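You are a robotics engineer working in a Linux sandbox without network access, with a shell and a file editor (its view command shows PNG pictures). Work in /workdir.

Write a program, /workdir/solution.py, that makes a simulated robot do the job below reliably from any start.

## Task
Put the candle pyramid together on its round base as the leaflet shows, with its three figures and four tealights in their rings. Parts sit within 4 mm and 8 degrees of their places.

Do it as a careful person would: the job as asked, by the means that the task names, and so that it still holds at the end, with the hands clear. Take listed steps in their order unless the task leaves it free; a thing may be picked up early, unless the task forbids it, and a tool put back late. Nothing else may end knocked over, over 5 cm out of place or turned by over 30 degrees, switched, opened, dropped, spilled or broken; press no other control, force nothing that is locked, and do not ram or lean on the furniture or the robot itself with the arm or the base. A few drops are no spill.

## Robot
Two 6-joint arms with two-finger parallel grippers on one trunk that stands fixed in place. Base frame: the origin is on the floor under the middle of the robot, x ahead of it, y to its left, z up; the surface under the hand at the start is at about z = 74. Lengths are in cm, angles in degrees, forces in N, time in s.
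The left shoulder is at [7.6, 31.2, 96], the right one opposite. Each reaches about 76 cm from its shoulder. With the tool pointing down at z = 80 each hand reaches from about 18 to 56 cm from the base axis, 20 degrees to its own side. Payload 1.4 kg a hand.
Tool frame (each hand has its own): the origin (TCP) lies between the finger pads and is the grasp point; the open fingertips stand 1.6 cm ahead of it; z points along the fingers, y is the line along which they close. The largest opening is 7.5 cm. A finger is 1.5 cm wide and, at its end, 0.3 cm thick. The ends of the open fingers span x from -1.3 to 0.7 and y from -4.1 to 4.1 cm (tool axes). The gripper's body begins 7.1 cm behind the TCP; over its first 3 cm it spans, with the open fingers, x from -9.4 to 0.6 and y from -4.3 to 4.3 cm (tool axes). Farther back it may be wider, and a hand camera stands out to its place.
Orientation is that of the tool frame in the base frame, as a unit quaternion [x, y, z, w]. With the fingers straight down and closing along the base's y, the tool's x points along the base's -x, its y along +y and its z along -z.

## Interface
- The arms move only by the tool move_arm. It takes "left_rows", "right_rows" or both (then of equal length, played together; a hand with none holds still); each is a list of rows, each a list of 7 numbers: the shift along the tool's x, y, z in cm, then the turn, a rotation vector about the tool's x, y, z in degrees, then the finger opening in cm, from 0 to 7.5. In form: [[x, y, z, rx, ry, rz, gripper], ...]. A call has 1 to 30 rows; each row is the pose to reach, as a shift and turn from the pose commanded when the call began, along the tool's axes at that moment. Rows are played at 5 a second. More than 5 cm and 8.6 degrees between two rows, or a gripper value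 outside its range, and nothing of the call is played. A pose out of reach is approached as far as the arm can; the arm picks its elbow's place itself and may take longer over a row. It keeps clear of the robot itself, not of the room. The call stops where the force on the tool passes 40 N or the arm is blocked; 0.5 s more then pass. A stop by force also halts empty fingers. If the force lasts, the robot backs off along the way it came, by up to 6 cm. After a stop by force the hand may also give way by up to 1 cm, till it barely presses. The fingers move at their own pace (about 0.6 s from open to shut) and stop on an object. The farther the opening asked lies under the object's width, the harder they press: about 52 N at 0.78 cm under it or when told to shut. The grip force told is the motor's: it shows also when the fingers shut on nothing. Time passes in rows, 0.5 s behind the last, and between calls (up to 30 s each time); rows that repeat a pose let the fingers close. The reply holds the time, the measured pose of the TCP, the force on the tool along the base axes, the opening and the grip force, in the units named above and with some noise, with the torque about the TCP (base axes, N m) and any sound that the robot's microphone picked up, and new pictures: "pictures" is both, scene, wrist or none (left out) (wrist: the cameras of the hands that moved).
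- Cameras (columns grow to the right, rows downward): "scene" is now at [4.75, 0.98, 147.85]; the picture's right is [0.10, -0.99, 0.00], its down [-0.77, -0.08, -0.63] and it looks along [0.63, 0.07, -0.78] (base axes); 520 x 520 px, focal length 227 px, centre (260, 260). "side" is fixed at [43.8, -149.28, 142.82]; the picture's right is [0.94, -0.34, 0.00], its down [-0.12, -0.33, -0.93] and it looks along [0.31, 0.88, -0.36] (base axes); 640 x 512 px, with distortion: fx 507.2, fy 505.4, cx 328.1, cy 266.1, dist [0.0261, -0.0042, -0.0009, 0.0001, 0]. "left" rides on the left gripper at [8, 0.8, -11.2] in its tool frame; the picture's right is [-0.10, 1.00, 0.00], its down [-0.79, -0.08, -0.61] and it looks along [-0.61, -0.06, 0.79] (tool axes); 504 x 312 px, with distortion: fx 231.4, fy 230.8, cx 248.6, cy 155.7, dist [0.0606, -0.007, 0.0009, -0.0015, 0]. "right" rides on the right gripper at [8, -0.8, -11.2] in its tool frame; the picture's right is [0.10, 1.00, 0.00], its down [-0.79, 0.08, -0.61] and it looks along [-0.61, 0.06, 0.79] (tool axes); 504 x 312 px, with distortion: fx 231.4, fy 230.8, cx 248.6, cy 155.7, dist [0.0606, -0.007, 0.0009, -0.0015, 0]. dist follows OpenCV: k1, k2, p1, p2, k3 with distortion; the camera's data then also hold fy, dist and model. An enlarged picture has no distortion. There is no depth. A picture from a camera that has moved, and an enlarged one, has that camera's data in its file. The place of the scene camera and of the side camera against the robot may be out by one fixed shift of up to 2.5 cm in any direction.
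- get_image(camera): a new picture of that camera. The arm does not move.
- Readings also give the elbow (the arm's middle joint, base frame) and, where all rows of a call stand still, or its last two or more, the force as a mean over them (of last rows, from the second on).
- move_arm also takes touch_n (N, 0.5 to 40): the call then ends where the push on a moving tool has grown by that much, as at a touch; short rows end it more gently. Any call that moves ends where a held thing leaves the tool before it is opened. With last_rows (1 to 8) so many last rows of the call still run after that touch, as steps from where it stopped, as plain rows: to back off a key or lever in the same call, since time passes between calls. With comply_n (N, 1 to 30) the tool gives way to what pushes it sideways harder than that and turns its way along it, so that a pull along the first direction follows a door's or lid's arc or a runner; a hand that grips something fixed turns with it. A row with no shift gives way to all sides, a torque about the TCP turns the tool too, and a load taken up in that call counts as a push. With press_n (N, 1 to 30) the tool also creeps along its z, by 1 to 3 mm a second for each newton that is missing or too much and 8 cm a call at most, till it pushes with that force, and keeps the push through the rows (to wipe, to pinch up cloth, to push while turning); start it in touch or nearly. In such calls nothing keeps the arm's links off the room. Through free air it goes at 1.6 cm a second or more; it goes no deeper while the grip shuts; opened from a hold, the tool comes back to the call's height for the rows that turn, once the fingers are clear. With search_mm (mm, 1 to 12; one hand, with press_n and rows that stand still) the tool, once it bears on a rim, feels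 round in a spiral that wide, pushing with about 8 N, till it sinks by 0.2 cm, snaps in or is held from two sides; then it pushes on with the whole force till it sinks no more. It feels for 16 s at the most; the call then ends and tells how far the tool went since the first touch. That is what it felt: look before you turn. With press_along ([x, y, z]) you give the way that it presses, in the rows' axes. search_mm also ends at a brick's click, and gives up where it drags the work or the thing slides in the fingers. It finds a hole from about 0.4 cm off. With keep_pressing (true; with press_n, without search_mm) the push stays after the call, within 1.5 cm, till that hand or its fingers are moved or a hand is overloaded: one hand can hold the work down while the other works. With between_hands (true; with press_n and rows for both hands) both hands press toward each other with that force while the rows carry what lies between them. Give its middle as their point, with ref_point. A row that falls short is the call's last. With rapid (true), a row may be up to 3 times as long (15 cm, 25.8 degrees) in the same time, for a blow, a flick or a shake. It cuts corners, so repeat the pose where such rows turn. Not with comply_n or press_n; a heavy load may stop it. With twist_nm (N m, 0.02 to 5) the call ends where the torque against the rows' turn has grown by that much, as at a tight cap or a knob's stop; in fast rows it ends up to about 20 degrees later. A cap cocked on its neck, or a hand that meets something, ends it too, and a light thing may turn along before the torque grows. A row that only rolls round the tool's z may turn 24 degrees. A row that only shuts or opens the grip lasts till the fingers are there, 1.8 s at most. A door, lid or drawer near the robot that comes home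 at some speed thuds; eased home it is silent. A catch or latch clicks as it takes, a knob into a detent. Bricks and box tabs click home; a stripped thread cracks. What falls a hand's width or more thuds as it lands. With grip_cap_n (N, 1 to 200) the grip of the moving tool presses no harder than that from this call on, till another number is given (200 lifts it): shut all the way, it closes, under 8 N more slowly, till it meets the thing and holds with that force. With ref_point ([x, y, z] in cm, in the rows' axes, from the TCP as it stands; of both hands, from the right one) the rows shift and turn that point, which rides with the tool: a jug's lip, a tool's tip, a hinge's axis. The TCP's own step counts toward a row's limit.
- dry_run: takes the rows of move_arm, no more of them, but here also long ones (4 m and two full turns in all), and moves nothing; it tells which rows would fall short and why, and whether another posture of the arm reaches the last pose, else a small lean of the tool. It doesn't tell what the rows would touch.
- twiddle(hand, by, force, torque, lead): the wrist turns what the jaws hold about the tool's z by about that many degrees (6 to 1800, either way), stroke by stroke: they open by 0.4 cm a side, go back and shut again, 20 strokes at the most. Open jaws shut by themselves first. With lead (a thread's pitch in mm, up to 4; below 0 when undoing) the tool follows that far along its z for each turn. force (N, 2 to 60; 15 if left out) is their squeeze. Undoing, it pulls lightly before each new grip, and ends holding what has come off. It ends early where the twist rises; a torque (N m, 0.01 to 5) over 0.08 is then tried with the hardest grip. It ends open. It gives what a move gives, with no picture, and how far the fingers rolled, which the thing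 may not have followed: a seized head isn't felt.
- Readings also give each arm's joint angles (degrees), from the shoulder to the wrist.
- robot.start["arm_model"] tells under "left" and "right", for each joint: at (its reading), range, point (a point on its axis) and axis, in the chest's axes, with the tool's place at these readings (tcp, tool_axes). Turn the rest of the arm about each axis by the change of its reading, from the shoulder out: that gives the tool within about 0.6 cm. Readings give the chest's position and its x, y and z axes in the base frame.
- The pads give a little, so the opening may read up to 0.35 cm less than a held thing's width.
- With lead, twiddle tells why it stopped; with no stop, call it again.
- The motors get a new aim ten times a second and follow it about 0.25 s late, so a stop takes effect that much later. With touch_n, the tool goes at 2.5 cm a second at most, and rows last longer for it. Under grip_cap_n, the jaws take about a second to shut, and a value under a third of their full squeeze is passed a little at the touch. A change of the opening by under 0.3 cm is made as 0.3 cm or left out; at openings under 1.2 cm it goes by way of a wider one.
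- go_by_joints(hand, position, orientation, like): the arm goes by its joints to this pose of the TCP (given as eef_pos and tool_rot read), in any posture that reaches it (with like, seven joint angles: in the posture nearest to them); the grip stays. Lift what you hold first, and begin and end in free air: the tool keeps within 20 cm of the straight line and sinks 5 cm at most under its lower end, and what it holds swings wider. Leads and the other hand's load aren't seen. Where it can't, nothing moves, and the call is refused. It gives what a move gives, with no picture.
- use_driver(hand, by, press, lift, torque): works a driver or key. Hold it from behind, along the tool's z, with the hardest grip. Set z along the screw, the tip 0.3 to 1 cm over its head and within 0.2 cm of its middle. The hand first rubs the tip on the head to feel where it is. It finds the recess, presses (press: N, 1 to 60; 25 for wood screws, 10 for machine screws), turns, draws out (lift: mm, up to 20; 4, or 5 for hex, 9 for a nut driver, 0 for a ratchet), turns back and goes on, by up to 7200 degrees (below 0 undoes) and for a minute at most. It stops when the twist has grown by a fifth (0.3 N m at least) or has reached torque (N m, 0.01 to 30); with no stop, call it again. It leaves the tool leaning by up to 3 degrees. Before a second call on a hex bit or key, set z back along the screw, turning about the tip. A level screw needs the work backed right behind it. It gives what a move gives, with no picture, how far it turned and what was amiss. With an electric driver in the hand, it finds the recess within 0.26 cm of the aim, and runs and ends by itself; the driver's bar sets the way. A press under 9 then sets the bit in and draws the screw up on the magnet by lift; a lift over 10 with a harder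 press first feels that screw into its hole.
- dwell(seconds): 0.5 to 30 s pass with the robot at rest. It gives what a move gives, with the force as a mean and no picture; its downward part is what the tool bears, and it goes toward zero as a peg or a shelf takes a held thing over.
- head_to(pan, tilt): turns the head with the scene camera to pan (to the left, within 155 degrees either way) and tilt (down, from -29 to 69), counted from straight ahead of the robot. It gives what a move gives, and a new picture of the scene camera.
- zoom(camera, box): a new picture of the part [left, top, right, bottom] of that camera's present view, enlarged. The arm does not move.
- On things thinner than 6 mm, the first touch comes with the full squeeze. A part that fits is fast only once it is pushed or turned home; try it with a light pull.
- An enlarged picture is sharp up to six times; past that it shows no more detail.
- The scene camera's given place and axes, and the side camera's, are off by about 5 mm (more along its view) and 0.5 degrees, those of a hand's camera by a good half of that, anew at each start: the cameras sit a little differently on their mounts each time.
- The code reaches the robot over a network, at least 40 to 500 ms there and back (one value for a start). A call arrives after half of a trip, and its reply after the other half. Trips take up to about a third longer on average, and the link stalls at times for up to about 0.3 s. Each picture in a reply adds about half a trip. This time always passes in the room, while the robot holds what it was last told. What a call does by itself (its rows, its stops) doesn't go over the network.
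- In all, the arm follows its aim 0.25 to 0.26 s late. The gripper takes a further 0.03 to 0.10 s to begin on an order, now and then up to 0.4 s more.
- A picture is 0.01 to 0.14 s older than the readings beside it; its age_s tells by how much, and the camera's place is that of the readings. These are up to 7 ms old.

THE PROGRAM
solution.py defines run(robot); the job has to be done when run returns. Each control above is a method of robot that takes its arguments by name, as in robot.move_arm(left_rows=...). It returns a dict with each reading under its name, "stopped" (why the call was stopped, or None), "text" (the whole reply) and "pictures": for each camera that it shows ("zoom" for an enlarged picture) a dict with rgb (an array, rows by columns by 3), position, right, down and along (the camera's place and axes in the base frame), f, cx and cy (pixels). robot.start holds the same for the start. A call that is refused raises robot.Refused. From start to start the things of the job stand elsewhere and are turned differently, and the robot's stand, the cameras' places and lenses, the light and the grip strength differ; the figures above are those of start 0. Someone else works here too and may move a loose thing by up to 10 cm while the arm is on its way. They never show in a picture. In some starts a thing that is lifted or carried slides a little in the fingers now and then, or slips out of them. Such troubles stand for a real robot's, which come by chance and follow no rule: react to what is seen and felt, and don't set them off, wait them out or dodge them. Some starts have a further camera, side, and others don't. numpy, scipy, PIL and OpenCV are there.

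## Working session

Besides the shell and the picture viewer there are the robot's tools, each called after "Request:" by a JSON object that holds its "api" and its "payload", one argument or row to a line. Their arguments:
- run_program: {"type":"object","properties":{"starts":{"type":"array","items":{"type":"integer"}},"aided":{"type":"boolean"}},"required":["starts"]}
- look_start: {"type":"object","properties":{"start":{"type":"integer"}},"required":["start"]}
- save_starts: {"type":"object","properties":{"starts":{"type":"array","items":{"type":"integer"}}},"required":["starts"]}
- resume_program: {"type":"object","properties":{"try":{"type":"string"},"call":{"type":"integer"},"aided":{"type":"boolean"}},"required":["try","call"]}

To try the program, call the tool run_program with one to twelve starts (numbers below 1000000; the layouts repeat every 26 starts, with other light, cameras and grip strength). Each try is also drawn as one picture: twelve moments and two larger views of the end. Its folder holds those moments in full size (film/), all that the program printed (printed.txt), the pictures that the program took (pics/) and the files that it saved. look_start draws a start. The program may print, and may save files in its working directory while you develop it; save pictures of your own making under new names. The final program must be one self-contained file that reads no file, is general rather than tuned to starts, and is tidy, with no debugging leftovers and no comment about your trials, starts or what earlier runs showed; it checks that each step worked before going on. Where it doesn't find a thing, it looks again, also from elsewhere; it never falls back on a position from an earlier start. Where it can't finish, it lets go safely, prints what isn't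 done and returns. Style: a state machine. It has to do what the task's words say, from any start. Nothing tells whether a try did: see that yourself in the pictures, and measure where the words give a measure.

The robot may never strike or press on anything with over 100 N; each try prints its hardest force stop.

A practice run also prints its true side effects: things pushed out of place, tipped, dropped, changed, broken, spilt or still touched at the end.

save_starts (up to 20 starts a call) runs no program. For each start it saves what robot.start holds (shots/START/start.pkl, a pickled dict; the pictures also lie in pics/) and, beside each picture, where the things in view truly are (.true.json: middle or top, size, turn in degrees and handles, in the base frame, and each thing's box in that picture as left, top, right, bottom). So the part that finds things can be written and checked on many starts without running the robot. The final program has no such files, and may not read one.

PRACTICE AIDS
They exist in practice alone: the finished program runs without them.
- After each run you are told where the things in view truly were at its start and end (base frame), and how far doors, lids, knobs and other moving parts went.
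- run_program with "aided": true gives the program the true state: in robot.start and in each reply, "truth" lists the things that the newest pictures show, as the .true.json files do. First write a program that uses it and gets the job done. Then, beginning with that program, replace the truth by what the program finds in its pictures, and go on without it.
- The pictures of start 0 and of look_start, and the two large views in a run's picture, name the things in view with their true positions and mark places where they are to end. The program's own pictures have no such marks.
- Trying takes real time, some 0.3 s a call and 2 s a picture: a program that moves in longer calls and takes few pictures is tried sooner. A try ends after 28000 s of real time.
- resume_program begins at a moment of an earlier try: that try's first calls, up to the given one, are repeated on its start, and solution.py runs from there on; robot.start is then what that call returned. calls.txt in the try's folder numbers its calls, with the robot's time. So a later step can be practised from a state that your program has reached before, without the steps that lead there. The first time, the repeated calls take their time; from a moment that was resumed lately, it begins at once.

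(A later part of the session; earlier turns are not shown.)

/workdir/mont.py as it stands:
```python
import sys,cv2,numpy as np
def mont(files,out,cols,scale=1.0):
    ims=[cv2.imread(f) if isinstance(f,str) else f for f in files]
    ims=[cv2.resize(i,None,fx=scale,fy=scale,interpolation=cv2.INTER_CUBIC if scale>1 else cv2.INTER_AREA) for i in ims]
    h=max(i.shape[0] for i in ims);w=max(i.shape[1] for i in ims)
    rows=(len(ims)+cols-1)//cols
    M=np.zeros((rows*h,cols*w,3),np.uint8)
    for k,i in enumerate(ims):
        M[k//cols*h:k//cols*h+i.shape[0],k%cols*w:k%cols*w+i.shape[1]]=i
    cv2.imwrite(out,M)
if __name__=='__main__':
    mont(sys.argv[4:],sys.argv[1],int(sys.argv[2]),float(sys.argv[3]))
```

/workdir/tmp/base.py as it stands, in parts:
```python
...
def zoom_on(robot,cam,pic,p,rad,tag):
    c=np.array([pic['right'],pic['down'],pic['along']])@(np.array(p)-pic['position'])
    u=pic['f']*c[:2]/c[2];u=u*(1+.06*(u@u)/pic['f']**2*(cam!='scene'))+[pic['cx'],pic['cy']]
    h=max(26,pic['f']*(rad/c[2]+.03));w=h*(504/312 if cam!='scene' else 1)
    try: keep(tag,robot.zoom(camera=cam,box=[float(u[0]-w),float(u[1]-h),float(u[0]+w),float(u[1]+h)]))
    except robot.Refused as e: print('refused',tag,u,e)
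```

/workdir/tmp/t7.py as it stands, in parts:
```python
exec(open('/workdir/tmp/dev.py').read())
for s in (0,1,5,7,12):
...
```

View /workdir/tmp/a.png

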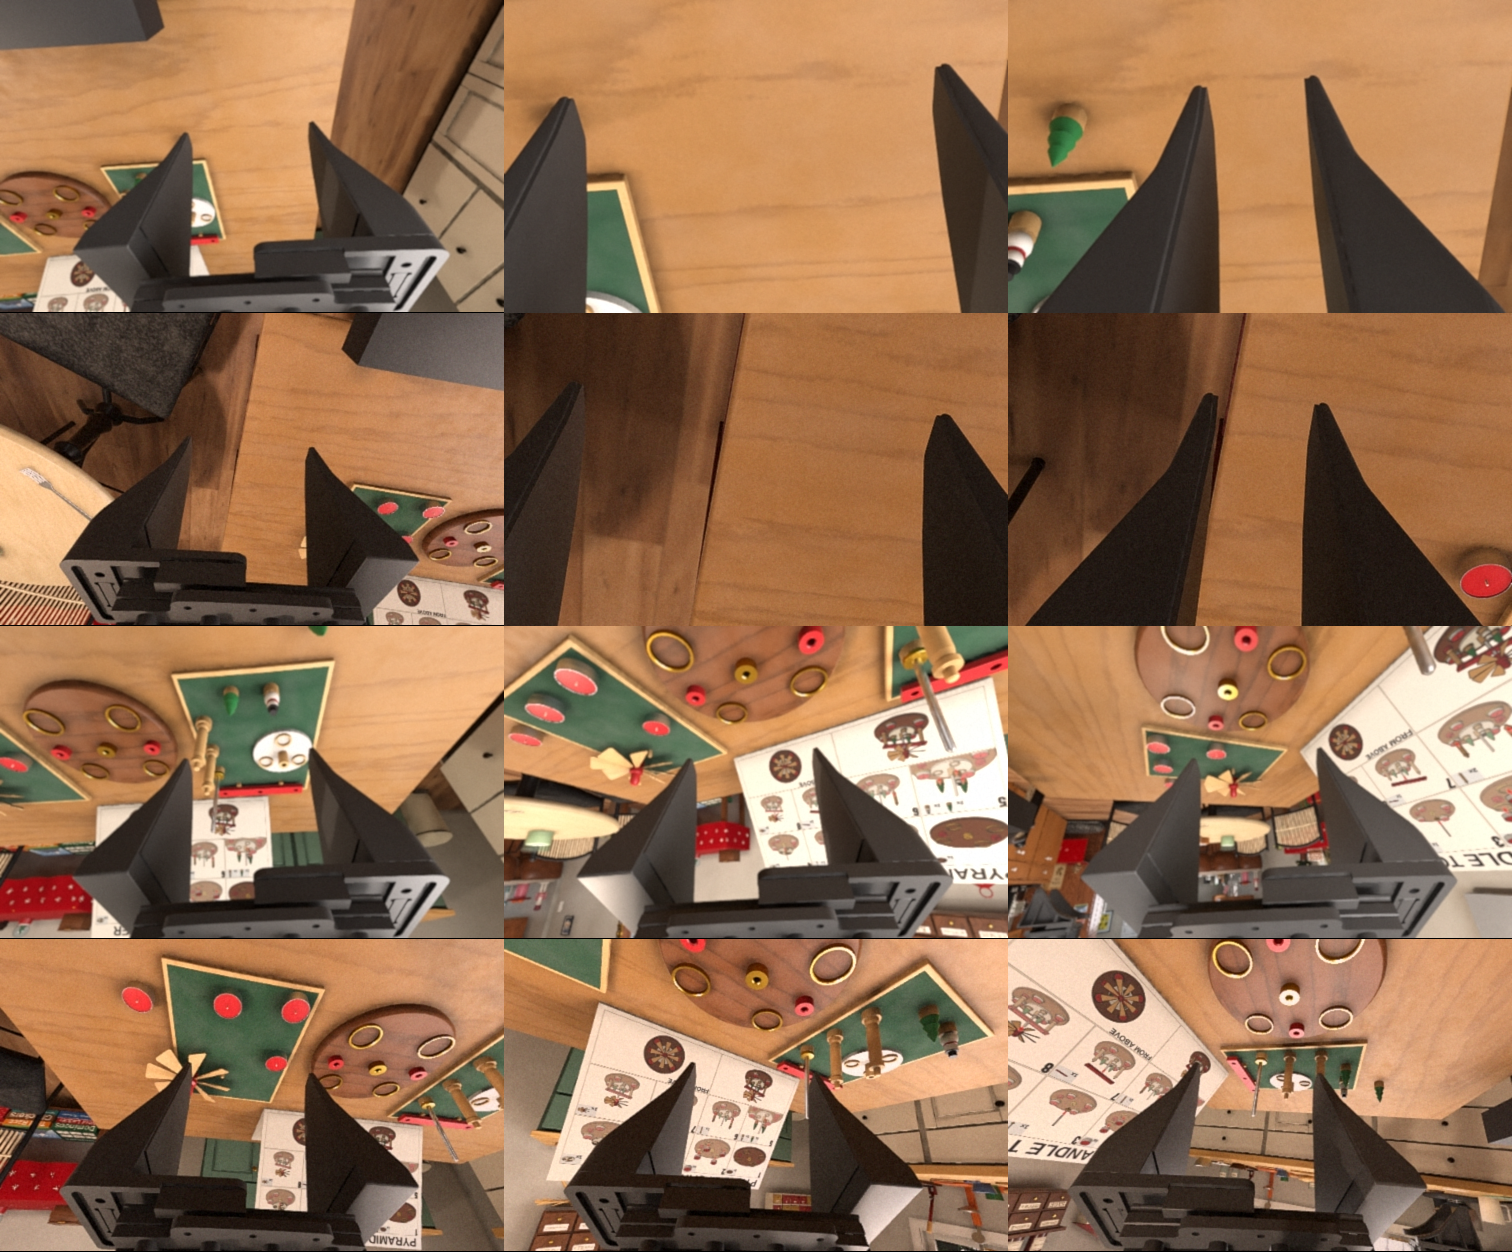

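```bash
cd /workdir && mkdir -p old && cp -r src old/src0 && cp tmp/dev.py old/dev0.py
cat > src/a_geom.py <<'E'
"""Puts the candle pyramid together with two arms.

Every part is known by its shape. The head camera finds the parts, and the hand cameras measure them
again close up, since the arms are soft and do not stand where their readings say. A state machine
takes the steps in the leaflet's order and checks each one. Lengths are in cm.
"""
import cv2
import numpy as np
from scipy.linalg import block_diag
from scipy.spatial import ConvexHull
from scipy.spatial.distance import cdist
from scipy.spatial.transform import Rotation

UP = np.array([0.0, 0.0, 1.0])
TABLE = 74.0


# ---------------------------------------------------------------- geometry

def norm(v):
    return float(np.linalg.norm(v))


def unit(v):
    return np.asarray(v, float) / (np.linalg.norm(v, axis=-1, keepdims=True) + 1e-12)


def rot(vector):
    return cv2.Rodrigues(np.array(vector, float))[0]


def rotvec(matrix):
    return Rotation.from_matrix(matrix).as_rotvec()


def spin(degrees):
    return rot(UP * np.radians(degrees))


def pitch(degrees):
    return rot([0, np.radians(degrees), 0])


def pose(place=(0, 0, 0), turn=None):
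    frame = np.eye(4)
    frame[:3, 3] = place
    if turn is not None:
        frame[:3, :3] = turn
    return frame


def inv(frame):
    return pose(-frame[:3, :3].T @ frame[:3, 3], frame[:3, :3].T)


def apply(frame, points):
    """Points in a frame, or in each of a stack of frames."""
    points = np.asarray(points, float)
    place = frame[..., :3, 3] if points.ndim == 1 else frame[..., None, :3, 3]
    return points @ np.swapaxes(frame[..., :3, :3], -1, -2) + place


def moved(frame, six):
    """The frame shifted, and turned about its origin, along the world's axes."""
    return pose(frame[:3, 3] + six[:3], rot(six[3:]) @ frame[:3, :3])


def offset(a, b):
    """The six numbers that move frame a to frame b."""
    return np.r_[b[:3, 3] - a[:3, 3], rotvec(b[:3, :3] @ a[:3, :3].T)]


def shifted(frame, by):
    frame = frame.copy()
    frame[..., :3, 3] += by
    return frame


def between(a, b, stride, turn=7.0):
    """Frames on the straight way from a to b, at most stride cm and turn degrees apart."""
    six = offset(a, b)
    count = int(max(norm(six[:3]) / stride, np.degrees(norm(six[3:])) / turn)) + 1
    return [moved(a, six * (k + 1) / count) for k in range(count)]


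def swing(a, b):
    """The shortest rotation that takes direction a to direction b."""
    a, b = unit(a), unit(b)
    return rot(unit(np.cross(a, b)) * np.arctan2(norm(np.cross(a, b)), a @ b))


def angle(a, b=UP):
    return float(np.degrees(np.arccos(np.clip(unit(a) @ unit(b), -1, 1))))


def heading(v):
    return float(np.degrees(np.arctan2(v[1], v[0])))


def wrap(degrees, period=360.0):
    return (degrees + period / 2) % period - period / 2


def tool_turn(azimuth, lean):
    """Fingers leaning forward from straight down, closing along a level line."""
    return spin(azimuth) @ pitch(-lean) @ np.diag([-1.0, 1.0, -1.0])


def spread(shifts, turns, axes=np.eye(3), lever=(0, 0, 0)):
    """A pose's covariance, from deviations (cm, degrees) along axes about a pivot that lies lever behind it."""
    root = block_diag(axes * shifts, axes * np.radians(turns))
    root[:3] += np.cross(root[3:].T, lever).T
    return root @ root.T


class Body:
    """A pose that is known only roughly, and that may ride on another body."""

    def __init__(self, local, parent=None):
        self.local, self.parent = local, parent

    @property
    def frame(self):
        return self.local if self.parent is None else self.parent.frame @ self.local

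    @frame.setter
    def frame(self, frame):
        self.local = frame if self.parent is None else inv(self.parent.frame) @ frame

    @property
    def place(self):
        return self.frame[:3, 3]

    def ride(self, parent):
        frame, self.parent = self.frame, parent
        self.frame = frame

    def follows(self, body):
        return self is body or (self.parent is not None and self.parent.follows(body))
E
cat > src/b_vision.py <<'E'


# ---------------------------------------------------------------- pictures

PLAIN, BRASS, RED, FELT, GREEN, WHITE, WOOD, DARK = range(8)
# For each material: which way the logarithms of red, green and blue change at an edge into it.
CUES = np.array([[0, 0, 0], [0.2, 1.0, -1.0], [1.0, -0.8, -0.2], [-0.9, 1.0, -0.1], [-0.9, 1.3, -0.4],
                 [0.1, 0.3, 0.6], [0, 0, 0], [-0.4, -0.3, -0.3]], np.float32)
# For each material: the usual range of log(red / green), and of log(green / blue).
TINTS = np.array([[-9, 9, -9, 9], [0, 0.45, 0.5, 9], [0.65, 9, -9, 0.5], [-9, -0.1, -9, 9], [-9, -0.25, 0.45, 9],
                  [-0.15, 0.2, -0.15, 0.22], [0, 0.45, 0.2, 0.9], [-0.3, 0.3, -0.3, 0.35]], np.float32)
DIRECTIONS = 12


def likeness(logs, tint):
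    """How well colours agree with a material's tint, from 0 to 1."""
    warm, yellow = logs[..., 0] - logs[..., 1], logs[..., 1] - logs[..., 2]
    miss = (np.maximum(np.maximum(tint[..., 0] - warm, warm - tint[..., 1]), 0)
            + np.maximum(np.maximum(tint[..., 2] - yellow, yellow - tint[..., 3]), 0))
    return np.maximum(1 - 4 * miss, 0.1)


def camera_pose(picture):
    axes = np.array([picture["right"], picture["down"], picture["along"]], float).T
    return pose(picture["position"], Rotation.from_matrix(axes).as_matrix())


class View:
    """A picture, its lens and the camera that took it."""

    def __init__(self, picture, camera):
        self.camera = camera
        self.rgb = cv2.GaussianBlur(np.asarray(picture["rgb"], np.float32), (0, 0), 0.7)
        self.focal = np.array([picture["f"], picture.get("fy", picture["f"])], float)
        self.centre = np.array([picture["cx"], picture["cy"]], float) - 0.5
        self.dist = np.array(picture.get("dist", np.zeros(5)), float)
        self.size = np.array(self.rgb.shape[1::-1])
        self.maps = {}

    def project(self, points):
        points = apply(inv(self.camera.frame), points)
        depth = np.maximum(points[..., 2], 0.5)
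        x, y = points[..., 0] / depth, points[..., 1] / depth
        k1, k2, p1, p2, k3 = self.dist
        r2 = np.minimum(x * x + y * y, 3.0)
        radial = 1 + r2 * (k1 + r2 * (k2 + r2 * k3))
        return np.stack([x * radial + 2 * p1 * x * y + p2 * (r2 + 2 * x * x),
                         y * radial + 2 * p2 * x * y + p1 * (r2 + 2 * y * y)], -1) * self.focal + self.centre

    def inside(self, pixels, margin=2):
        return np.all((pixels >= margin) & (pixels < self.size - 1 - margin), -1)

    def shows(self, points):
        frame = self.camera.frame
        return self.inside(self.project(points)) & ((points - frame[:3, 3]) @ frame[:3, 2] > 3)

    def colours(self, pixels):
        return cv2.remap(self.rgb, pixels.astype(np.float32), None, cv2.INTER_LINEAR, borderMode=cv2.BORDER_REPLICATE)

    def evidence(self, cue, step):
        """For each direction, a map of how much an edge of the material shows within step pixels."""
        if (cue, step) not in self.maps:
            if step:
                size = 2 * (step // 2) + 1
                maps = [cv2.blur(cv2.dilate(m, np.ones((size, size))), (size, size)) for m in self.evidence(cue, 0)]
            else:
                maps = self.edge_maps(cue)
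            self.maps[cue, step] = np.stack(maps)
        return self.maps[cue, step]

    def edge_maps(self, cue):
        logs = cv2.GaussianBlur(np.log(self.rgb + 12), (0, 0), 0.6)
        signed = CUES[cue].any()
        grey = logs @ (CUES[cue] if signed else np.float32([0.7, 0.4, 0.3]))
        size, way = cv2.cartToPolar(cv2.Sobel(grey, -1, 1, 0) / -2, cv2.Sobel(grey, -1, 0, 1) / -2)
        tinted = cv2.dilate(likeness(logs, TINTS[cue]), np.ones((5, 5)))
        strength = (255 * tinted * size ** 2 / (size ** 2 + 0.2 ** 2)).astype(np.uint8)
        way = (way * (255 / 2 / np.pi) + 0.5).astype(np.uint8)
        maps = []
        for k in range(DIRECTIONS):
            agree = np.cos(2 * np.pi * (np.arange(256) / 255 - k / DIRECTIONS))
            agree = (255 * (np.maximum(agree, 0) if signed else agree) ** 6).astype(np.uint8)
            maps.append(cv2.multiply(strength, cv2.LUT(way, agree), scale=1 / 255))
        return maps
E
cat > src/c_shape.py <<'E'


# ---------------------------------------------------------------- shapes

class Shape:
    """A rigid thing made of turned and flat-faced pieces."""

    def __init__(self, grain=0.12):
        self.grain = grain
        self.cones = np.zeros((0, 7))
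        self.hulls = []
        self.creases = np.zeros((0, 14))
        self.skin = np.zeros((0, 3))

    def _crease(self, points, tangent, normal_a, normal_b, cue_a, cue_b):
        columns = [np.broadcast_to(c, points.shape) for c in (points, tangent, normal_a, normal_b)]
        self.creases = np.vstack([self.creases, np.hstack(columns + [np.tile([cue_a, cue_b], (len(points), 1))])])

    def _cover(self, points):
        self.skin = np.vstack([self.skin, points])
        self.middle = (self.skin.min(0) + self.skin.max(0)) / 2
        self.radius = np.linalg.norm(self.skin - self.middle, axis=1).max()
        return self

    def turned(self, profile, cue=PLAIN, at=(0.0, 0.0), grain=None, sharp=0.93):
        """Adds a turned piece; the profile runs outward at the foot, up, and inward at the top."""
        cues = [p[2] if len(p) > 2 else cue for p in profile]
        profile = np.array([p[:2] for p in profile], float)
        steps = unit(np.diff(profile, axis=0))
        self.cones = np.vstack([self.cones, [[*at, *profile[i], *profile[i + 1], cues[i]] for i in range(len(steps))]])
        for i in range(0 if np.allclose(profile[0], profile[-1]) else 1, len(steps)):
            (radius, height), before, after = profile[i], steps[i - 1], steps[i]
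            cue_before = cues[(i - 1) % len(steps)]
            turn = np.linspace(0, 2 * np.pi, 8 * int(1.5 + 0.785 * radius / (grain or self.grain)), endpoint=False)
            out = np.stack([np.cos(turn), np.sin(turn), 0 * turn], 1)
            if radius > 0.05 and (before @ after < sharp or cue_before != cues[i]):
                self._crease(out * radius + [*at, height], np.cross(UP, out), out * before[1] - UP * before[0],
                             out * after[1] - UP * after[0], cue_before, cues[i])
            self._cover(out[::4] * radius + [*at, height])
        return self

    def line(self, start, end, normal_a, normal_b, cue_a, cue_b, grain=None):
        """Adds a straight edge with face a on its right, as seen from outside."""
        start, end = np.array(start, float), np.array(end, float)
        count = int(1.3 + norm(end - start) / (grain or 2 * self.grain))
        share = (np.arange(count)[:, None] + 0.5) / count
        self._crease(start + share * (end - start), unit(end - start), normal_a, normal_b, cue_a, cue_b)
        return self

    def hull(self, corners, cue=PLAIN, grain=None, drawn=lambda start, end: True):
        """Adds the convex piece that the corners span."""
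        hull = ConvexHull(corners)
        self.hulls.append(np.unique(hull.equations.round(5), axis=0))
        for face, (vertices, others) in enumerate(zip(hull.simplices, hull.neighbors)):
            for k, other in enumerate(others):
                a, b = hull.equations[[face, other], :3]
                start, end = hull.points[np.delete(vertices, k)]
                if other > face and a @ b < 0.99:
                    if (end - start) @ np.cross(b, a) < 0:
                        start, end = end, start
                    self._cover(np.linspace(start, end, int(2 + norm(end - start))))
                    if drawn(start, end):
                        self.line(start, end, a, b, cue, cue, grain)
        return self

    def edges(self, eye):
        """Rows of point, tangent, way into the material, cue and weight, for the edges that face an eye."""
        c = self.creases
        sight = unit(eye - c[:, :3])
        a, b = np.sum(c[:, 6:9] * sight, 1) > 0, np.sum(c[:, 9:12] * sight, 1) > 0
        inner = a & b & (c[:, 12] == c[:, 13])
        use_a = a & (~b | CUES[c[:, 12].astype(int)].any(1))
        inward = np.where(use_a[:, None], np.cross(c[:, 3:6], c[:, 6:9]), np.cross(c[:, 9:12], c[:, 3:6]))
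        cue = np.where(inner, PLAIN, np.where(use_a, c[:, 12], c[:, 13]))
        rows = [np.column_stack([c[:, :6], inward, cue, np.where(inner, 0.4, 1)])[a | b]]
        for x, y, r0, z0, r1, z1, cue in self.cones[self.cones[:, 5] - self.cones[:, 3] > 0.04]:
            away = eye[:2] - (x, y)
            cosine = (r0 + (r1 - r0) * (eye[2] - z0) / (z1 - z0)) / (norm(away) + 1e-9)
            count = int(1.3 + (z1 - z0) / self.grain)
            for side in (-1, 1) if abs(cosine) < 0.98 else ():
                turn = np.arctan2(away[1], away[0]) + side * np.arccos(cosine)
                out = np.array([np.cos(turn), np.sin(turn), 0])
                low, high = out * r0 + (x, y, z0), out * r1 + (x, y, z1)
                row = np.tile([*low, *(high - low) / np.hypot(r1 - r0, z1 - z0), *-out, cue, 1], (count, 1))
                row[:, :3] += (np.arange(count)[:, None] + 0.5) / count * (high - low)
                rows.append(row)
        return np.vstack(rows)

    def hides(self, eye, points):
        """Which points the shape hides from an eye, all in the shape's frame."""
        ray = points - eye
        length = np.linalg.norm(ray, axis=1)
        along = np.clip(ray @ (self.middle - eye) / length ** 2, 0, 1)
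        near = np.linalg.norm(eye + ray * along[:, None] - self.middle, axis=1) < self.radius + 0.1
        if not near.any():
            return near
        ray, limit = ray[near], (1 - 0.07 / length[near])[:, None]
        with np.errstate(all="ignore"):
            x, y, r0, z0, r1, z1, _ = self.cones.T
            ex, ey, (dx, dy, dz) = eye[0] - x, eye[1] - y, ray.T[:, :, None]
            flat = np.abs(z1 - z0) < 1e-6
            t = (z0 - eye[2]) / dz
            radius = np.hypot(ex + t * dx, ey + t * dy)
            hidden = np.any(flat & (t > 0) & (t < limit) & ((radius - r0) * (radius - r1) < 0), 1)
            slope = (r1 - r0) / (z1 - z0)
            start = r0 + slope * (eye[2] - z0)
            a = dx * dx + dy * dy - (slope * dz) ** 2
            b = ex * dx + ey * dy - start * slope * dz
            root = np.sqrt(b * b - a * (ex * ex + ey * ey - start * start))
            for t in ((-b - root) / a, (-b + root) / a):
                z = eye[2] + t * dz
                hidden |= np.any(~flat & (t > 0) & (t < limit) & ((z - z0) * (z - z1) < 0), 1)
            for planes in self.hulls:
                closing = ray @ planes[:, :3].T
                t = -(planes[:, :3] @ eye + planes[:, 3]) / closing
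                enter, leave = np.where(closing < 0, t, 0).max(1), np.where(closing >= 0, t, 9).min(1)
                hidden |= (enter + 1e-3 < leave) & (enter < limit[:, 0])
        near[near] = hidden
        return near

    def distance(self, points):
        """About how far points lie outside the shape, with its holes taken as filled."""
        x, y, r0, z0, r1, z1, _ = self.cones[self.cones[:, 5] > self.cones[:, 3]].T.astype(points.dtype)
        height = points[:, 2:]
        out = np.hypot(points[:, :1] - x, points[:, 1:2] - y) - r0 - (r1 - r0) * np.clip((height - z0) / (z1 - z0), 0, 1)
        over = np.maximum(z0 - height, height - z1)
        gaps = np.hypot(np.maximum(out, 0), np.maximum(over, 0)) + np.minimum(np.maximum(out, over), 0)
        return np.min([gaps.min(1, initial=99)] + [(points @ p[:, :3].T + p[:, 3]).max(1) for p in self.hulls], 0)


def block(low, high):
    return np.array([[x, y, z] for x in (low[0], high[0]) for y in (low[1], high[1]) for z in (low[2], high[2])], float)
E
cat > src/d_fit.py <<'E'


# ---------------------------------------------------------------- fitting shapes to pictures

class Sight:
    """The edges of one thing that one picture should show."""

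    def __init__(self, view, thing, others=(), most=700):
        self.view, self.thing, self.others, self.most = view, thing, others, most
        self.sample()

    def sample(self):
        frame, eye = self.thing.frame, self.view.camera.place
        edges = self.thing.shape.edges(apply(inv(frame), eye))
        self.whole = edges[:, 10].sum()
        edges = edges[self.view.shows(apply(frame, edges[:, :3]))]
        self.every = 1 + len(edges) // self.most
        edges = edges[::self.every]
        for thing in {self.thing, *self.others}:
            into = inv(thing.frame)
            edges = edges[~thing.shape.hides(apply(into, eye), apply(into @ frame, edges[:, :3]))]
        self.edges, self.cue = edges, edges[:, 9].astype(int)
        self.share = self.every * edges[:, 10].sum() / self.whole
        self.project()

    def project(self):
        frame = self.thing.frame
        self.points = apply(frame, self.edges[:, :3])
        self.pixels = self.view.project(self.points)
        self.slope = np.stack([self.view.project(self.points + 0.01 * e) - self.pixels for e in np.eye(3)], -1) / 0.01
        along, inward = (np.einsum("npk,nk->np", self.slope, self.edges[:, k:k + 3] @ frame[:3, :3].T) for k in (3, 6))
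        self.normal = unit(along[:, ::-1] * (1, -1))
        self.normal *= np.where(np.sum(self.normal * inward, 1) > 0, -1, 1)[:, None]
        apart = np.linalg.norm(along, axis=1) * self.thing.shape.grain * self.every
        self.weight = self.edges[:, 10] * np.clip(apart / 2, 0.05, 1)

    def flow(self, body):
        """How the pixels move when a body is moved."""
        sign = int(self.thing.follows(body)) - int(self.view.camera.follows(body))
        return sign * np.concatenate([self.slope, np.cross((self.points - body.place)[:, None], self.slope)], -1)

    def search(self, reach):
        """Place and strength of the colour edges that cross each point's normal within reach pixels."""
        steps = np.arange(-int(reach) - 3, int(reach) + 4, dtype=float)
        line = self.pixels[:, None] + steps[:, None] * self.normal[:, None]
        sideways = self.normal[:, None, ::-1] * (1, -1)
        colour = sum(self.view.colours(line + k * sideways) for k in (-1, 0, 1)) / 3
        slope = np.linalg.norm(colour[:, 2:] - colour[:, :-2], axis=2)
        before, here, after = slope[:, :-2], slope[:, 1:-1], slope[:, 2:]
        peak = (here >= before) & (here > after)
        places = steps[2:-2] + np.where(peak, 0.5 * (before - after) / np.minimum(before + after - 2 * here, -1e-6), 0)
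        logs = np.log(colour + 12)
        change = logs[:, :-4] - logs[:, 4:]
        size, told = np.linalg.norm(change, axis=2), np.einsum("nkc,nc->nk", change, CUES[self.cue])
        size = np.where(CUES[self.cue].any(1)[:, None], np.maximum(told, 0.3 * np.minimum(size, 0.5)), np.minimum(size, 0.6))
        tinted = likeness(logs[:, :-4], TINTS[self.cue][:, None])
        return places, peak * tinted * size ** 2 / (size ** 2 + 0.2 ** 2) * self.view.inside(line[:, 2:-2], 1)

    def support(self):
        """The share of the edges that the picture bears out."""
        if not len(self.edges):
            return 0.0
        self.project()
        places, strength = self.search(4)
        blur = max(1.0, 0.025 * np.median(np.linalg.norm(self.slope[:, 0], axis=1)))
        self.borne = np.minimum(np.max(strength * np.exp(-0.5 * (places / blur) ** 2), 1) / 0.4, 1)
        return float(self.weight @ self.borne / (self.weight.sum() + 3))

    def score(self, shifts, step):
        """The coarse evidence for each of many sets of pixel shifts (points by sets by 2)."""
        spots = np.rint(self.pixels[:, None] + shifts).astype(np.int32)
        columns, rows = np.clip(spots[..., 0], 0, self.view.size[0] - 1), np.clip(spots[..., 1], 0, self.view.size[1] - 1)
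        ways = np.rint(np.arctan2(self.normal[:, 1], self.normal[:, 0]) / 2 / np.pi * DIRECTIONS).astype(int) % DIRECTIONS
        seen = np.zeros(columns.shape, np.float32)
        for cue in np.unique(self.cue):
            these = self.cue == cue
            seen[these] = self.view.evidence(cue, step)[ways[these, None], rows[these], columns[these]]
        return self.weight @ np.where((columns == spots[..., 0]) & (rows == spots[..., 1]), seen / 255, 0.3)


def scan(sights, body, doubt, tries=2500):
    """Tries a body all over its doubt and leaves it where the pictures agree best."""
    sights = [s for s in sights if len(s.edges) and s.flow(body).any()]
    root = np.linalg.cholesky(doubt)
    while sights:
        for sight in sights:
            sight.project()
        flows = [s.flow(body) @ root for s in sights]
        mean = sum(np.einsum("n,npa,npb->ab", s.weight, f, f) for s, f in zip(sights, flows))
        values, axes = np.linalg.eigh(mean / sum(s.weight.sum() for s in sights))
        reach = 2.8 * np.sqrt(np.maximum(values, 1e-9))
        step = next((s for s in (2, 4, 6, 10, 16) if np.prod(2 * (reach // s) + 1) < 2 * tries), 26)
        grid = np.stack(np.meshgrid(*[np.arange(-(r // step), r // step + 1) * step / r for r in reach]), -1).reshape(-1, 6)
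        grid = grid[np.linalg.norm(grid, axis=1) <= 1]
        score = sum(s.score(np.swapaxes(f @ (2.8 * axes @ grid.T), 1, 2), step) for s, f in zip(sights, flows))
        best = grid[np.argmax(score * (1 - 0.12 * np.sum(grid ** 2, 1)))]
        body.frame = moved(body.frame, 2.8 * root @ axes @ best)
        root = root @ axes * np.minimum(1.5 * step / reach, 1)
        if step <= 4:
            break


def fit(sights, doubts, blurs=(3.0, 1.8, 1.2, 0.8)):
    """Moves the doubted bodies till the edges lie on the pictures; returns the doubts that are left."""
    bodies = list(doubts)
    prior = block_diag(*[np.linalg.inv(doubts[body]) for body in bodies])
    information, total = prior, np.zeros(len(prior))
    for level, blur in enumerate(blurs):
        for sight in sights:
            sight.sample() if level == 1 else sight.project()
        seen = [s for s in sights if len(s.edges)]
        if not seen:
            break
        places, strength = map(np.vstack, zip(*[s.search(3 * blur + 1) for s in seen]))
        slope = np.vstack([np.hstack([np.einsum("np,npk->nk", s.normal, s.flow(b)) for b in bodies]) for s in seen])
        weight = np.hstack([s.weight for s in seen]) / (2 * blur) ** 2
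        step = np.zeros(len(prior))
        for _ in range(8):
            gaps = places - (slope @ step)[:, None]
            odds = strength * np.exp(-0.5 * (gaps / blur) ** 2)
            trust = weight / (odds.sum(1) + 0.15)
            information = prior + slope.T @ (slope * (trust * odds.sum(1))[:, None])
            step += 1.4 * np.linalg.solve(information, slope.T @ (trust * np.sum(odds * gaps, 1)) - prior @ (total + step))
        for body, six in zip(bodies, step.reshape(-1, 6)):
            body.frame = moved(body.frame, six)
        total += step
    left = np.linalg.inv(information)
    return {body: left[6 * k:6 * k + 6, 6 * k:6 * k + 6] for k, body in enumerate(bodies)}
E
cat > src/e_kinds.py <<'E'


# ---------------------------------------------------------------- the kit

BASE_TOP, SOCKET_TOP, FOOT = 1.8, 3.0, 1.1
RINGS = [(-5.8, 5.8), (5.8, 5.8), (5.8, -5.8), (-5.8, -5.8)]
SOCKETS = [(0, -7.6), (0, 7.6)]
HOLDERS = [(5.5, -8), (-0.5, -8), (-6.5, -8)]
PLATE_TOP = 0.69
NESTS = [(spin(turn) @ [3.5, 0, 0])[:2] for turn in (60, 180, 300)]


def base_shape():
    low, high = BASE_TOP, SOCKET_TOP
    shape = Shape().turned([(0, 0), (11, 0), (11, low - 0.45), (10.87, low - 0.13), (10.55, low), (0, low)], grain=0.5, sharp=0.1)
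    for at in RINGS:
        shape.turned([(1.96, low), (2.275, low), (2.275, low + 0.6), (2.055, low + 0.6), (1.96, low + 0.5), (1.96, low)], BRASS, at)
    for at, radius, cue in [((0, 0), 1.295, BRASS)] + [(at, 1.195, RED) for at in SOCKETS]:
        shape.turned([(0, low), (radius, low), (radius, high), (0.54, high), (0.425, high - 0.12), (0.425, low + 0.1),
                      (0, low + 0.1)], cue, at)
    return shape


def board_shape(holders):
    shape = Shape(0.25).hull(block((-14.25, -10.5, 0), (14.25, 10.5, 1)), WOOD, 0.6, lambda a, b: a[2] + b[2] > 1.5)
    felt = [(13.65, 9.9, 1), (13.65, -9.9, 1), (-13.65, -9.9, 1), (-13.65, 9.9, 1)]
    for start, end in zip(felt, felt[1:] + felt[:1]):
        shape.line(start, end, UP, UP, FELT, WOOD, 0.35)
    for at in HOLDERS if holders else ():
        shape.turned([(0, 1), (1.2, 1), (1.2, 2.2), (0.45, 2.2), (0.45, 1), (0, 1)], WOOD, at)
    for y in (-4.5, 4.5) if holders else ():
        shape.hull(block((10.0, y - 0.4, 1), (13.6, y + 0.4, 1.8)), WOOD, drawn=lambda a, b: a[0] + b[0] < 21)
    return shape


def tealight_shape():
    return Shape().turned([(0, 0), (1.9, 0), (1.9, 1.6), (1.84, 1.6, RED), (0, 1.6)])


def spindle_shape():
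    return Shape().turned([(0, 0), (0.3, 0), (0.395, 0.1), (0.395, FOOT, BRASS), (1.2, FOOT, BRASS), (1.2, 1.65, BRASS),
                           (0.395, 1.65), (0.395, 13.01), (0.2, 13.3), (0, 13.3)])


def turntable_shape():
    low = PLATE_TOP
    shape = Shape().turned([(0.445, 0, WHITE), (5.2, 0, WHITE), (5.2, low, WHITE), (0.89, low), (0.89, 3.4), (0.445, 3.4),
                            (0.445, 0)], WOOD)
    for at in NESTS:
        shape.turned([(1.07, low), (1.36, low), (1.36, low + 0.47), (1.07, low + 0.47), (1.07, low)], WOOD, at)
    return shape


def fir_shape():
    return Shape().turned([(0, 0, WOOD), (1, 0, WOOD), (1, 1.53), (1.035, 1.53), (0.555, 2.73), (0.835, 2.73), (0.375, 3.85),
                           (0.595, 3.85), (0.02, 5.2)], GREEN)


def snowman_shape():
    def ball(radius, height, turns):
        return [(radius * np.cos(a), height + radius * np.sin(a), WHITE) for a in np.radians(turns)]

    return Shape().turned([(0, 0, WOOD), (1, 0, WOOD), (1, 1.53, WOOD), *ball(0.99, 2.4, range(-55, 50, 20)),
                           (0.735, 3.13, RED), (0.735, 3.33, RED), *ball(0.72, 3.77, range(-30, 40, 20)), (0.52, 4.28),
                           (0.71, 4.28), (0.71, 4.4), (0.44, 4.4), (0.44, 5.2), (0, 5.2)], DARK)


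def pillar_shape():
    return Shape().turned([(0, 0), (0.3, 0), (0.395, 0.1), (0.395, FOOT), (0.895, FOOT), (0.895, 1.7), (0.68, 2), (0.8, 2.55),
                           (0.8, 7.15), (0.68, 7.7), (0.895, 8), (0.895, 8.6), (0.395, 8.6), (0.395, 9.6), (0.29, 9.7),
                           (0, 9.7)], WOOD)


def beam_shape():
    shape = Shape().hull(block((-1.2, -9, 0), (1.2, 9, 0.9)), RED)
    for at in SOCKETS + [(0, 0)]:
        shape.turned([(0.49, 0.901), (0.48, 0.901), (0.48, -0.001), (0.49, -0.001)], PLAIN, at)
    return shape


def fan_shape():
    shape = Shape().turned([(0, 0), (1.29, 0), (1.29, 2.6), (0.885, 3), (0.885, 4.8), (0.5, 5.3), (0, 5.3)], RED)
    blade = [(x, side * y, z) for x, y in ((1.1, 0.28), (7.7, 1.555)) for side in (-1, 1) for z in (-0.1, 0.1)]
    for turn in range(0, 360, 45):
        shape.hull(apply(pose((0, 0, 1.72), spin(turn) @ rot([np.radians(28), 0, 0])), blade), WOOD, 0.4)
    return shape


class Thing(Body):
    def __init__(self, shape, local, parent=None):
        super().__init__(local, parent)
        self.shape = shape

    @property
    def middle(self):
        return apply(self.frame, self.shape.middle)
E
rm -f src/g_kin.py.bak; cat > tmp/dev.py <<'E'
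import sys,glob,pickle,json,time
sys.path.insert(0,'/workdir')
from mont import mont
for f in sorted(glob.glob('/workdir/src/[a-x]_*.py')):
    exec(compile(open(f).read(),f,'exec'))
np.set_printoptions(precision=2,suppress=True,linewidth=200)
def pics(run):
    return [(tag,k,p,r) for tag,r in pickle.load(open(glob.glob(f'/workdir/runs/{run}*/log.pkl')[0],'rb')) for k,p in r.get('pictures',{}).items()]
def draw(view,sights,scale=2):
    im=np.ascontiguousarray(cv2.resize(np.clip(view.rgb,0,255).astype(np.uint8)[...,::-1],None,fx=scale,fy=scale,interpolation=cv2.INTER_CUBIC))
    for s in sights:
        if s.view is not view or not len(s.edges):continue
        s.support()
        for p,tt in zip(s.pixels,s.borne):
            q=np.rint((p+.5)*scale-.5).astype(int);cv2.circle(im,tuple(map(int,q)),0 if scale<2 else 1,(255,255,0) if tt>.5 else (255,0,255),-1)
    return im
SETS=[26,28,29,30,31,32,33,34,35,36,37,38]
E
cat > tmp/fing.py <<'E'
exec(open('/workdir/tmp/dev.py').read())
from scipy.optimize import least_squares
# silhouette points of the finger tips, for all starts
MOUNT={'left':pose((8.02,.79,-11.15),rot(np.radians([-28.47,-31.35,91.78]))),'right':pose((7.97,-.79,-11.15),rot(np.radians([-30.61,-27.68,81.09])))}
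rows=[]
for s in SETS:
    P=pics(f'008_start{s}')
    for i,(tag,k,p,r) in enumerate(P):
        if tag in('openz','narrowz'):
            h=P[i-1][1];gap=P[i-1][3][h+'_finger_gap']
            v=View(p,Body(MOUNT[h]))
            L=np.log(v.rgb[...,0]+12)
            out=[]
            for side in(-1,1):
                c=v.project(np.array([.4,side*(gap/2+.1),1.55]))
                x0,y0=int(c[0])-45,int(c[1])-45
                x0=max(x0,0);y0=max(y0,0)
                w=v.rgb[y0:y0+110,x0:x0+90,0]
                bg=np.median(w[:8]);fg=np.percentile(w,3)
                m=w<(bg+fg)/2
                n,lab,st,_=cv2.connectedComponentsWithStats(m.astype(np.uint8))
                j=1+np.argmax(st[1:,4]);top=st[j,1]
                xs=np.flatnonzero(lab[top+2]==j).mean()
                out.append((x0+xs,y0+top-.5,bg,fg,top))
            rows.append((s,h,gap,v,out))
            if s<30:print(s,h,gap,np.array(out).ravel())
ok=[r for r in rows if all(o[2]>120 and o[4]>3 for o in r[4])]
keys=sorted({r[:2] for r in ok});print(len(ok),len(keys))
def res(x):
    tip=x[:3];e=[]
    for s,h,gap,v,out in ok:
        d=x[3+3*keys.index((s,h)):][:3]
        v.camera.local=shifted(MOUNT[h],d)
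        for side,o in zip((-1,1),out):
            e+=list(v.project(np.array([tip[0],side*(gap/2+tip[1]),tip[2]]))-o[:2])
    return np.r_[e,x[3:]/.3*.7]
x=least_squares(res,np.r_[.4,.1,1.55,np.zeros(3*len(keys))],loss='soft_l1').x
print('tip',x[:3],'rms',np.sqrt(np.mean(res(x)[:4*len(ok)]**2)));D=x[3:].reshape(-1,3);print(D.T,D.std(0))
E
python3 tmp/fing.py
```

```text
26 left 7.49 [ 61.5   96.5  198.71  51.69  42.   440.5   63.5  222.54  48.02  39.  ]
26 left 2.02 [191.5   84.5  208.14  51.66  40.   305.    74.5  212.39  48.89  39.  ]
26 right 7.49 [ 69.8   67.5   60.61  33.27  45.   439.   100.5  164.6   31.33  48.  ]
26 right 2.05 [201.5   79.5  112.34  32.91  46.   313.    89.5  167.77  33.67  47.  ]
28 left 7.5 [ 73.5   89.5  186.06  48.72  35.   455.    55.5  205.39  48.01  31.  ]
28 left 2.02 [204.    77.5  175.12  46.03  33.   318.5   67.5  186.22  42.75  32.  ]
28 right 7.5 [ 64.    48.5   77.26  41.11  26.   443.5   81.5  185.43  36.08  29.  ]
28 right 1.99 [200.    60.5   98.55  31.64  27.   313.    70.5  160.14  29.54  28.  ]
29 left 7.5 [ 64.    87.5  140.56  33.4   33.   442.    55.5   88.8   29.35  31.  ]
29 left 2.05 [192.5   77.5  144.29  33.61  33.   307.    67.5  146.13  30.83  32.  ]
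29 right 7.5 [ 31.5   22.5  166.58  36.41   0.   430.5   99.5  159.47  31.01  47.  ]
29 right 1.98 [197.    78.5  166.02  36.36  45.   305.    88.5  167.13  34.31  46.  ]
31 21
tip [0.61 0.16 1.52] rms 0.299803670409365
[[-0.11 -0.24 -0.18  0.23 -0.09 -0.01  0.1   0.32  0.52 -0.2   0.01 -0.03 -0.24 -0.22  0.04 -0.03  0.05 -0.21  0.4  -0.1   0.29]
 [-0.04 -0.32 -0.08  0.   -0.01  0.15 -0.11 -0.    0.01 -0.27  0.05  0.01  0.34 -0.39 -0.03  0.04  0.27 -0.01 -0.06 -0.33  0.07]
 [ 0.28  0.25  0.11 -0.05 -0.09  0.24 -0.53 -0.07 -0.44  0.5  -0.13  0.27  0.54 -0.1   0.03 -0.19  0.08 -0.09 -0.41  0.13 -0.29]] [0.22 0.18 0.28]
```

```bash
cd /workdir && cat >> tmp/fing.py <<'E'
def tipshape(g,side):
    c=[(g[0],g[1],g[2]),(g[0],g[3],g[2]),(g[4],g[1],g[2]),(g[4],g[3],g[2]),(g[5],g[6],-.8),(g[5],g[7],-.8),(g[8],g[9],-.8),(g[8],g[10],-.8)]
    return Shape(.04).hull(np.array(c)*(1,side,1),DARK,drawn=lambda a,b:max(a[2],b[2])>0)
g=np.array([.6,0.02,1.55,.3,-.6,.65,0,.76,-2.7,0,.76])
def sights(g,r):
    s,h,gap,v,out=r
    v.camera.local=shifted(MOUNT[h],D[keys.index((s,h))])
    S=[Sight(v,Thing(tipshape(g,k),pose((0,k*gap/2,0)))) for k in(-1,1)]
    for q in S:
        q.edges=q.edges[q.cue==DARK];q.cue=q.cue[q.cue==DARK]
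    return S
def cost(g): return -np.mean([q.support() for r in ok[::2] for q in sights(g,r)])
best=cost(g);print(best)
for st in(.08,.04,.02):
  for rep in range(2):
    for i in range(len(g)):
        for sg in(1,-1):
            while True:
                t=g.copy();t[i]+=sg*st;c=cost(t)
                if c<best-1e-4:g,best=t,c
                else:break
  print(g,best)
mont([draw(r[3],sights(g,r),2)[40:420] for r in ok[:4]],'/workdir/tmp/a.png',2,.75)
E
time python3 tmp/fing.py | tail -5
```

```text
 [ 0.28  0.25  0.11 -0.05 -0.09  0.24 -0.53 -0.07 -0.44  0.5  -0.13  0.27  0.54 -0.1   0.03 -0.19  0.08 -0.09 -0.41  0.13 -0.29]] [0.22 0.18 0.28]
-0.6527583915025111
[ 0.6   0.02  1.63  0.22 -0.6   0.49  0.    0.76 -2.46  0.    0.76] -0.8109053537108182
[ 0.6   0.02  1.59  0.22 -0.68  0.53  0.    0.76 -2.42  0.    0.76] -0.8251964291710651
[ 0.58  0.02  1.59  0.26 -0.66  0.51  0.    0.74 -2.42  0.    0.76] -0.8558655616121988
real	0m29.932s
user	0m32.178s
sys	0m0.260s
```

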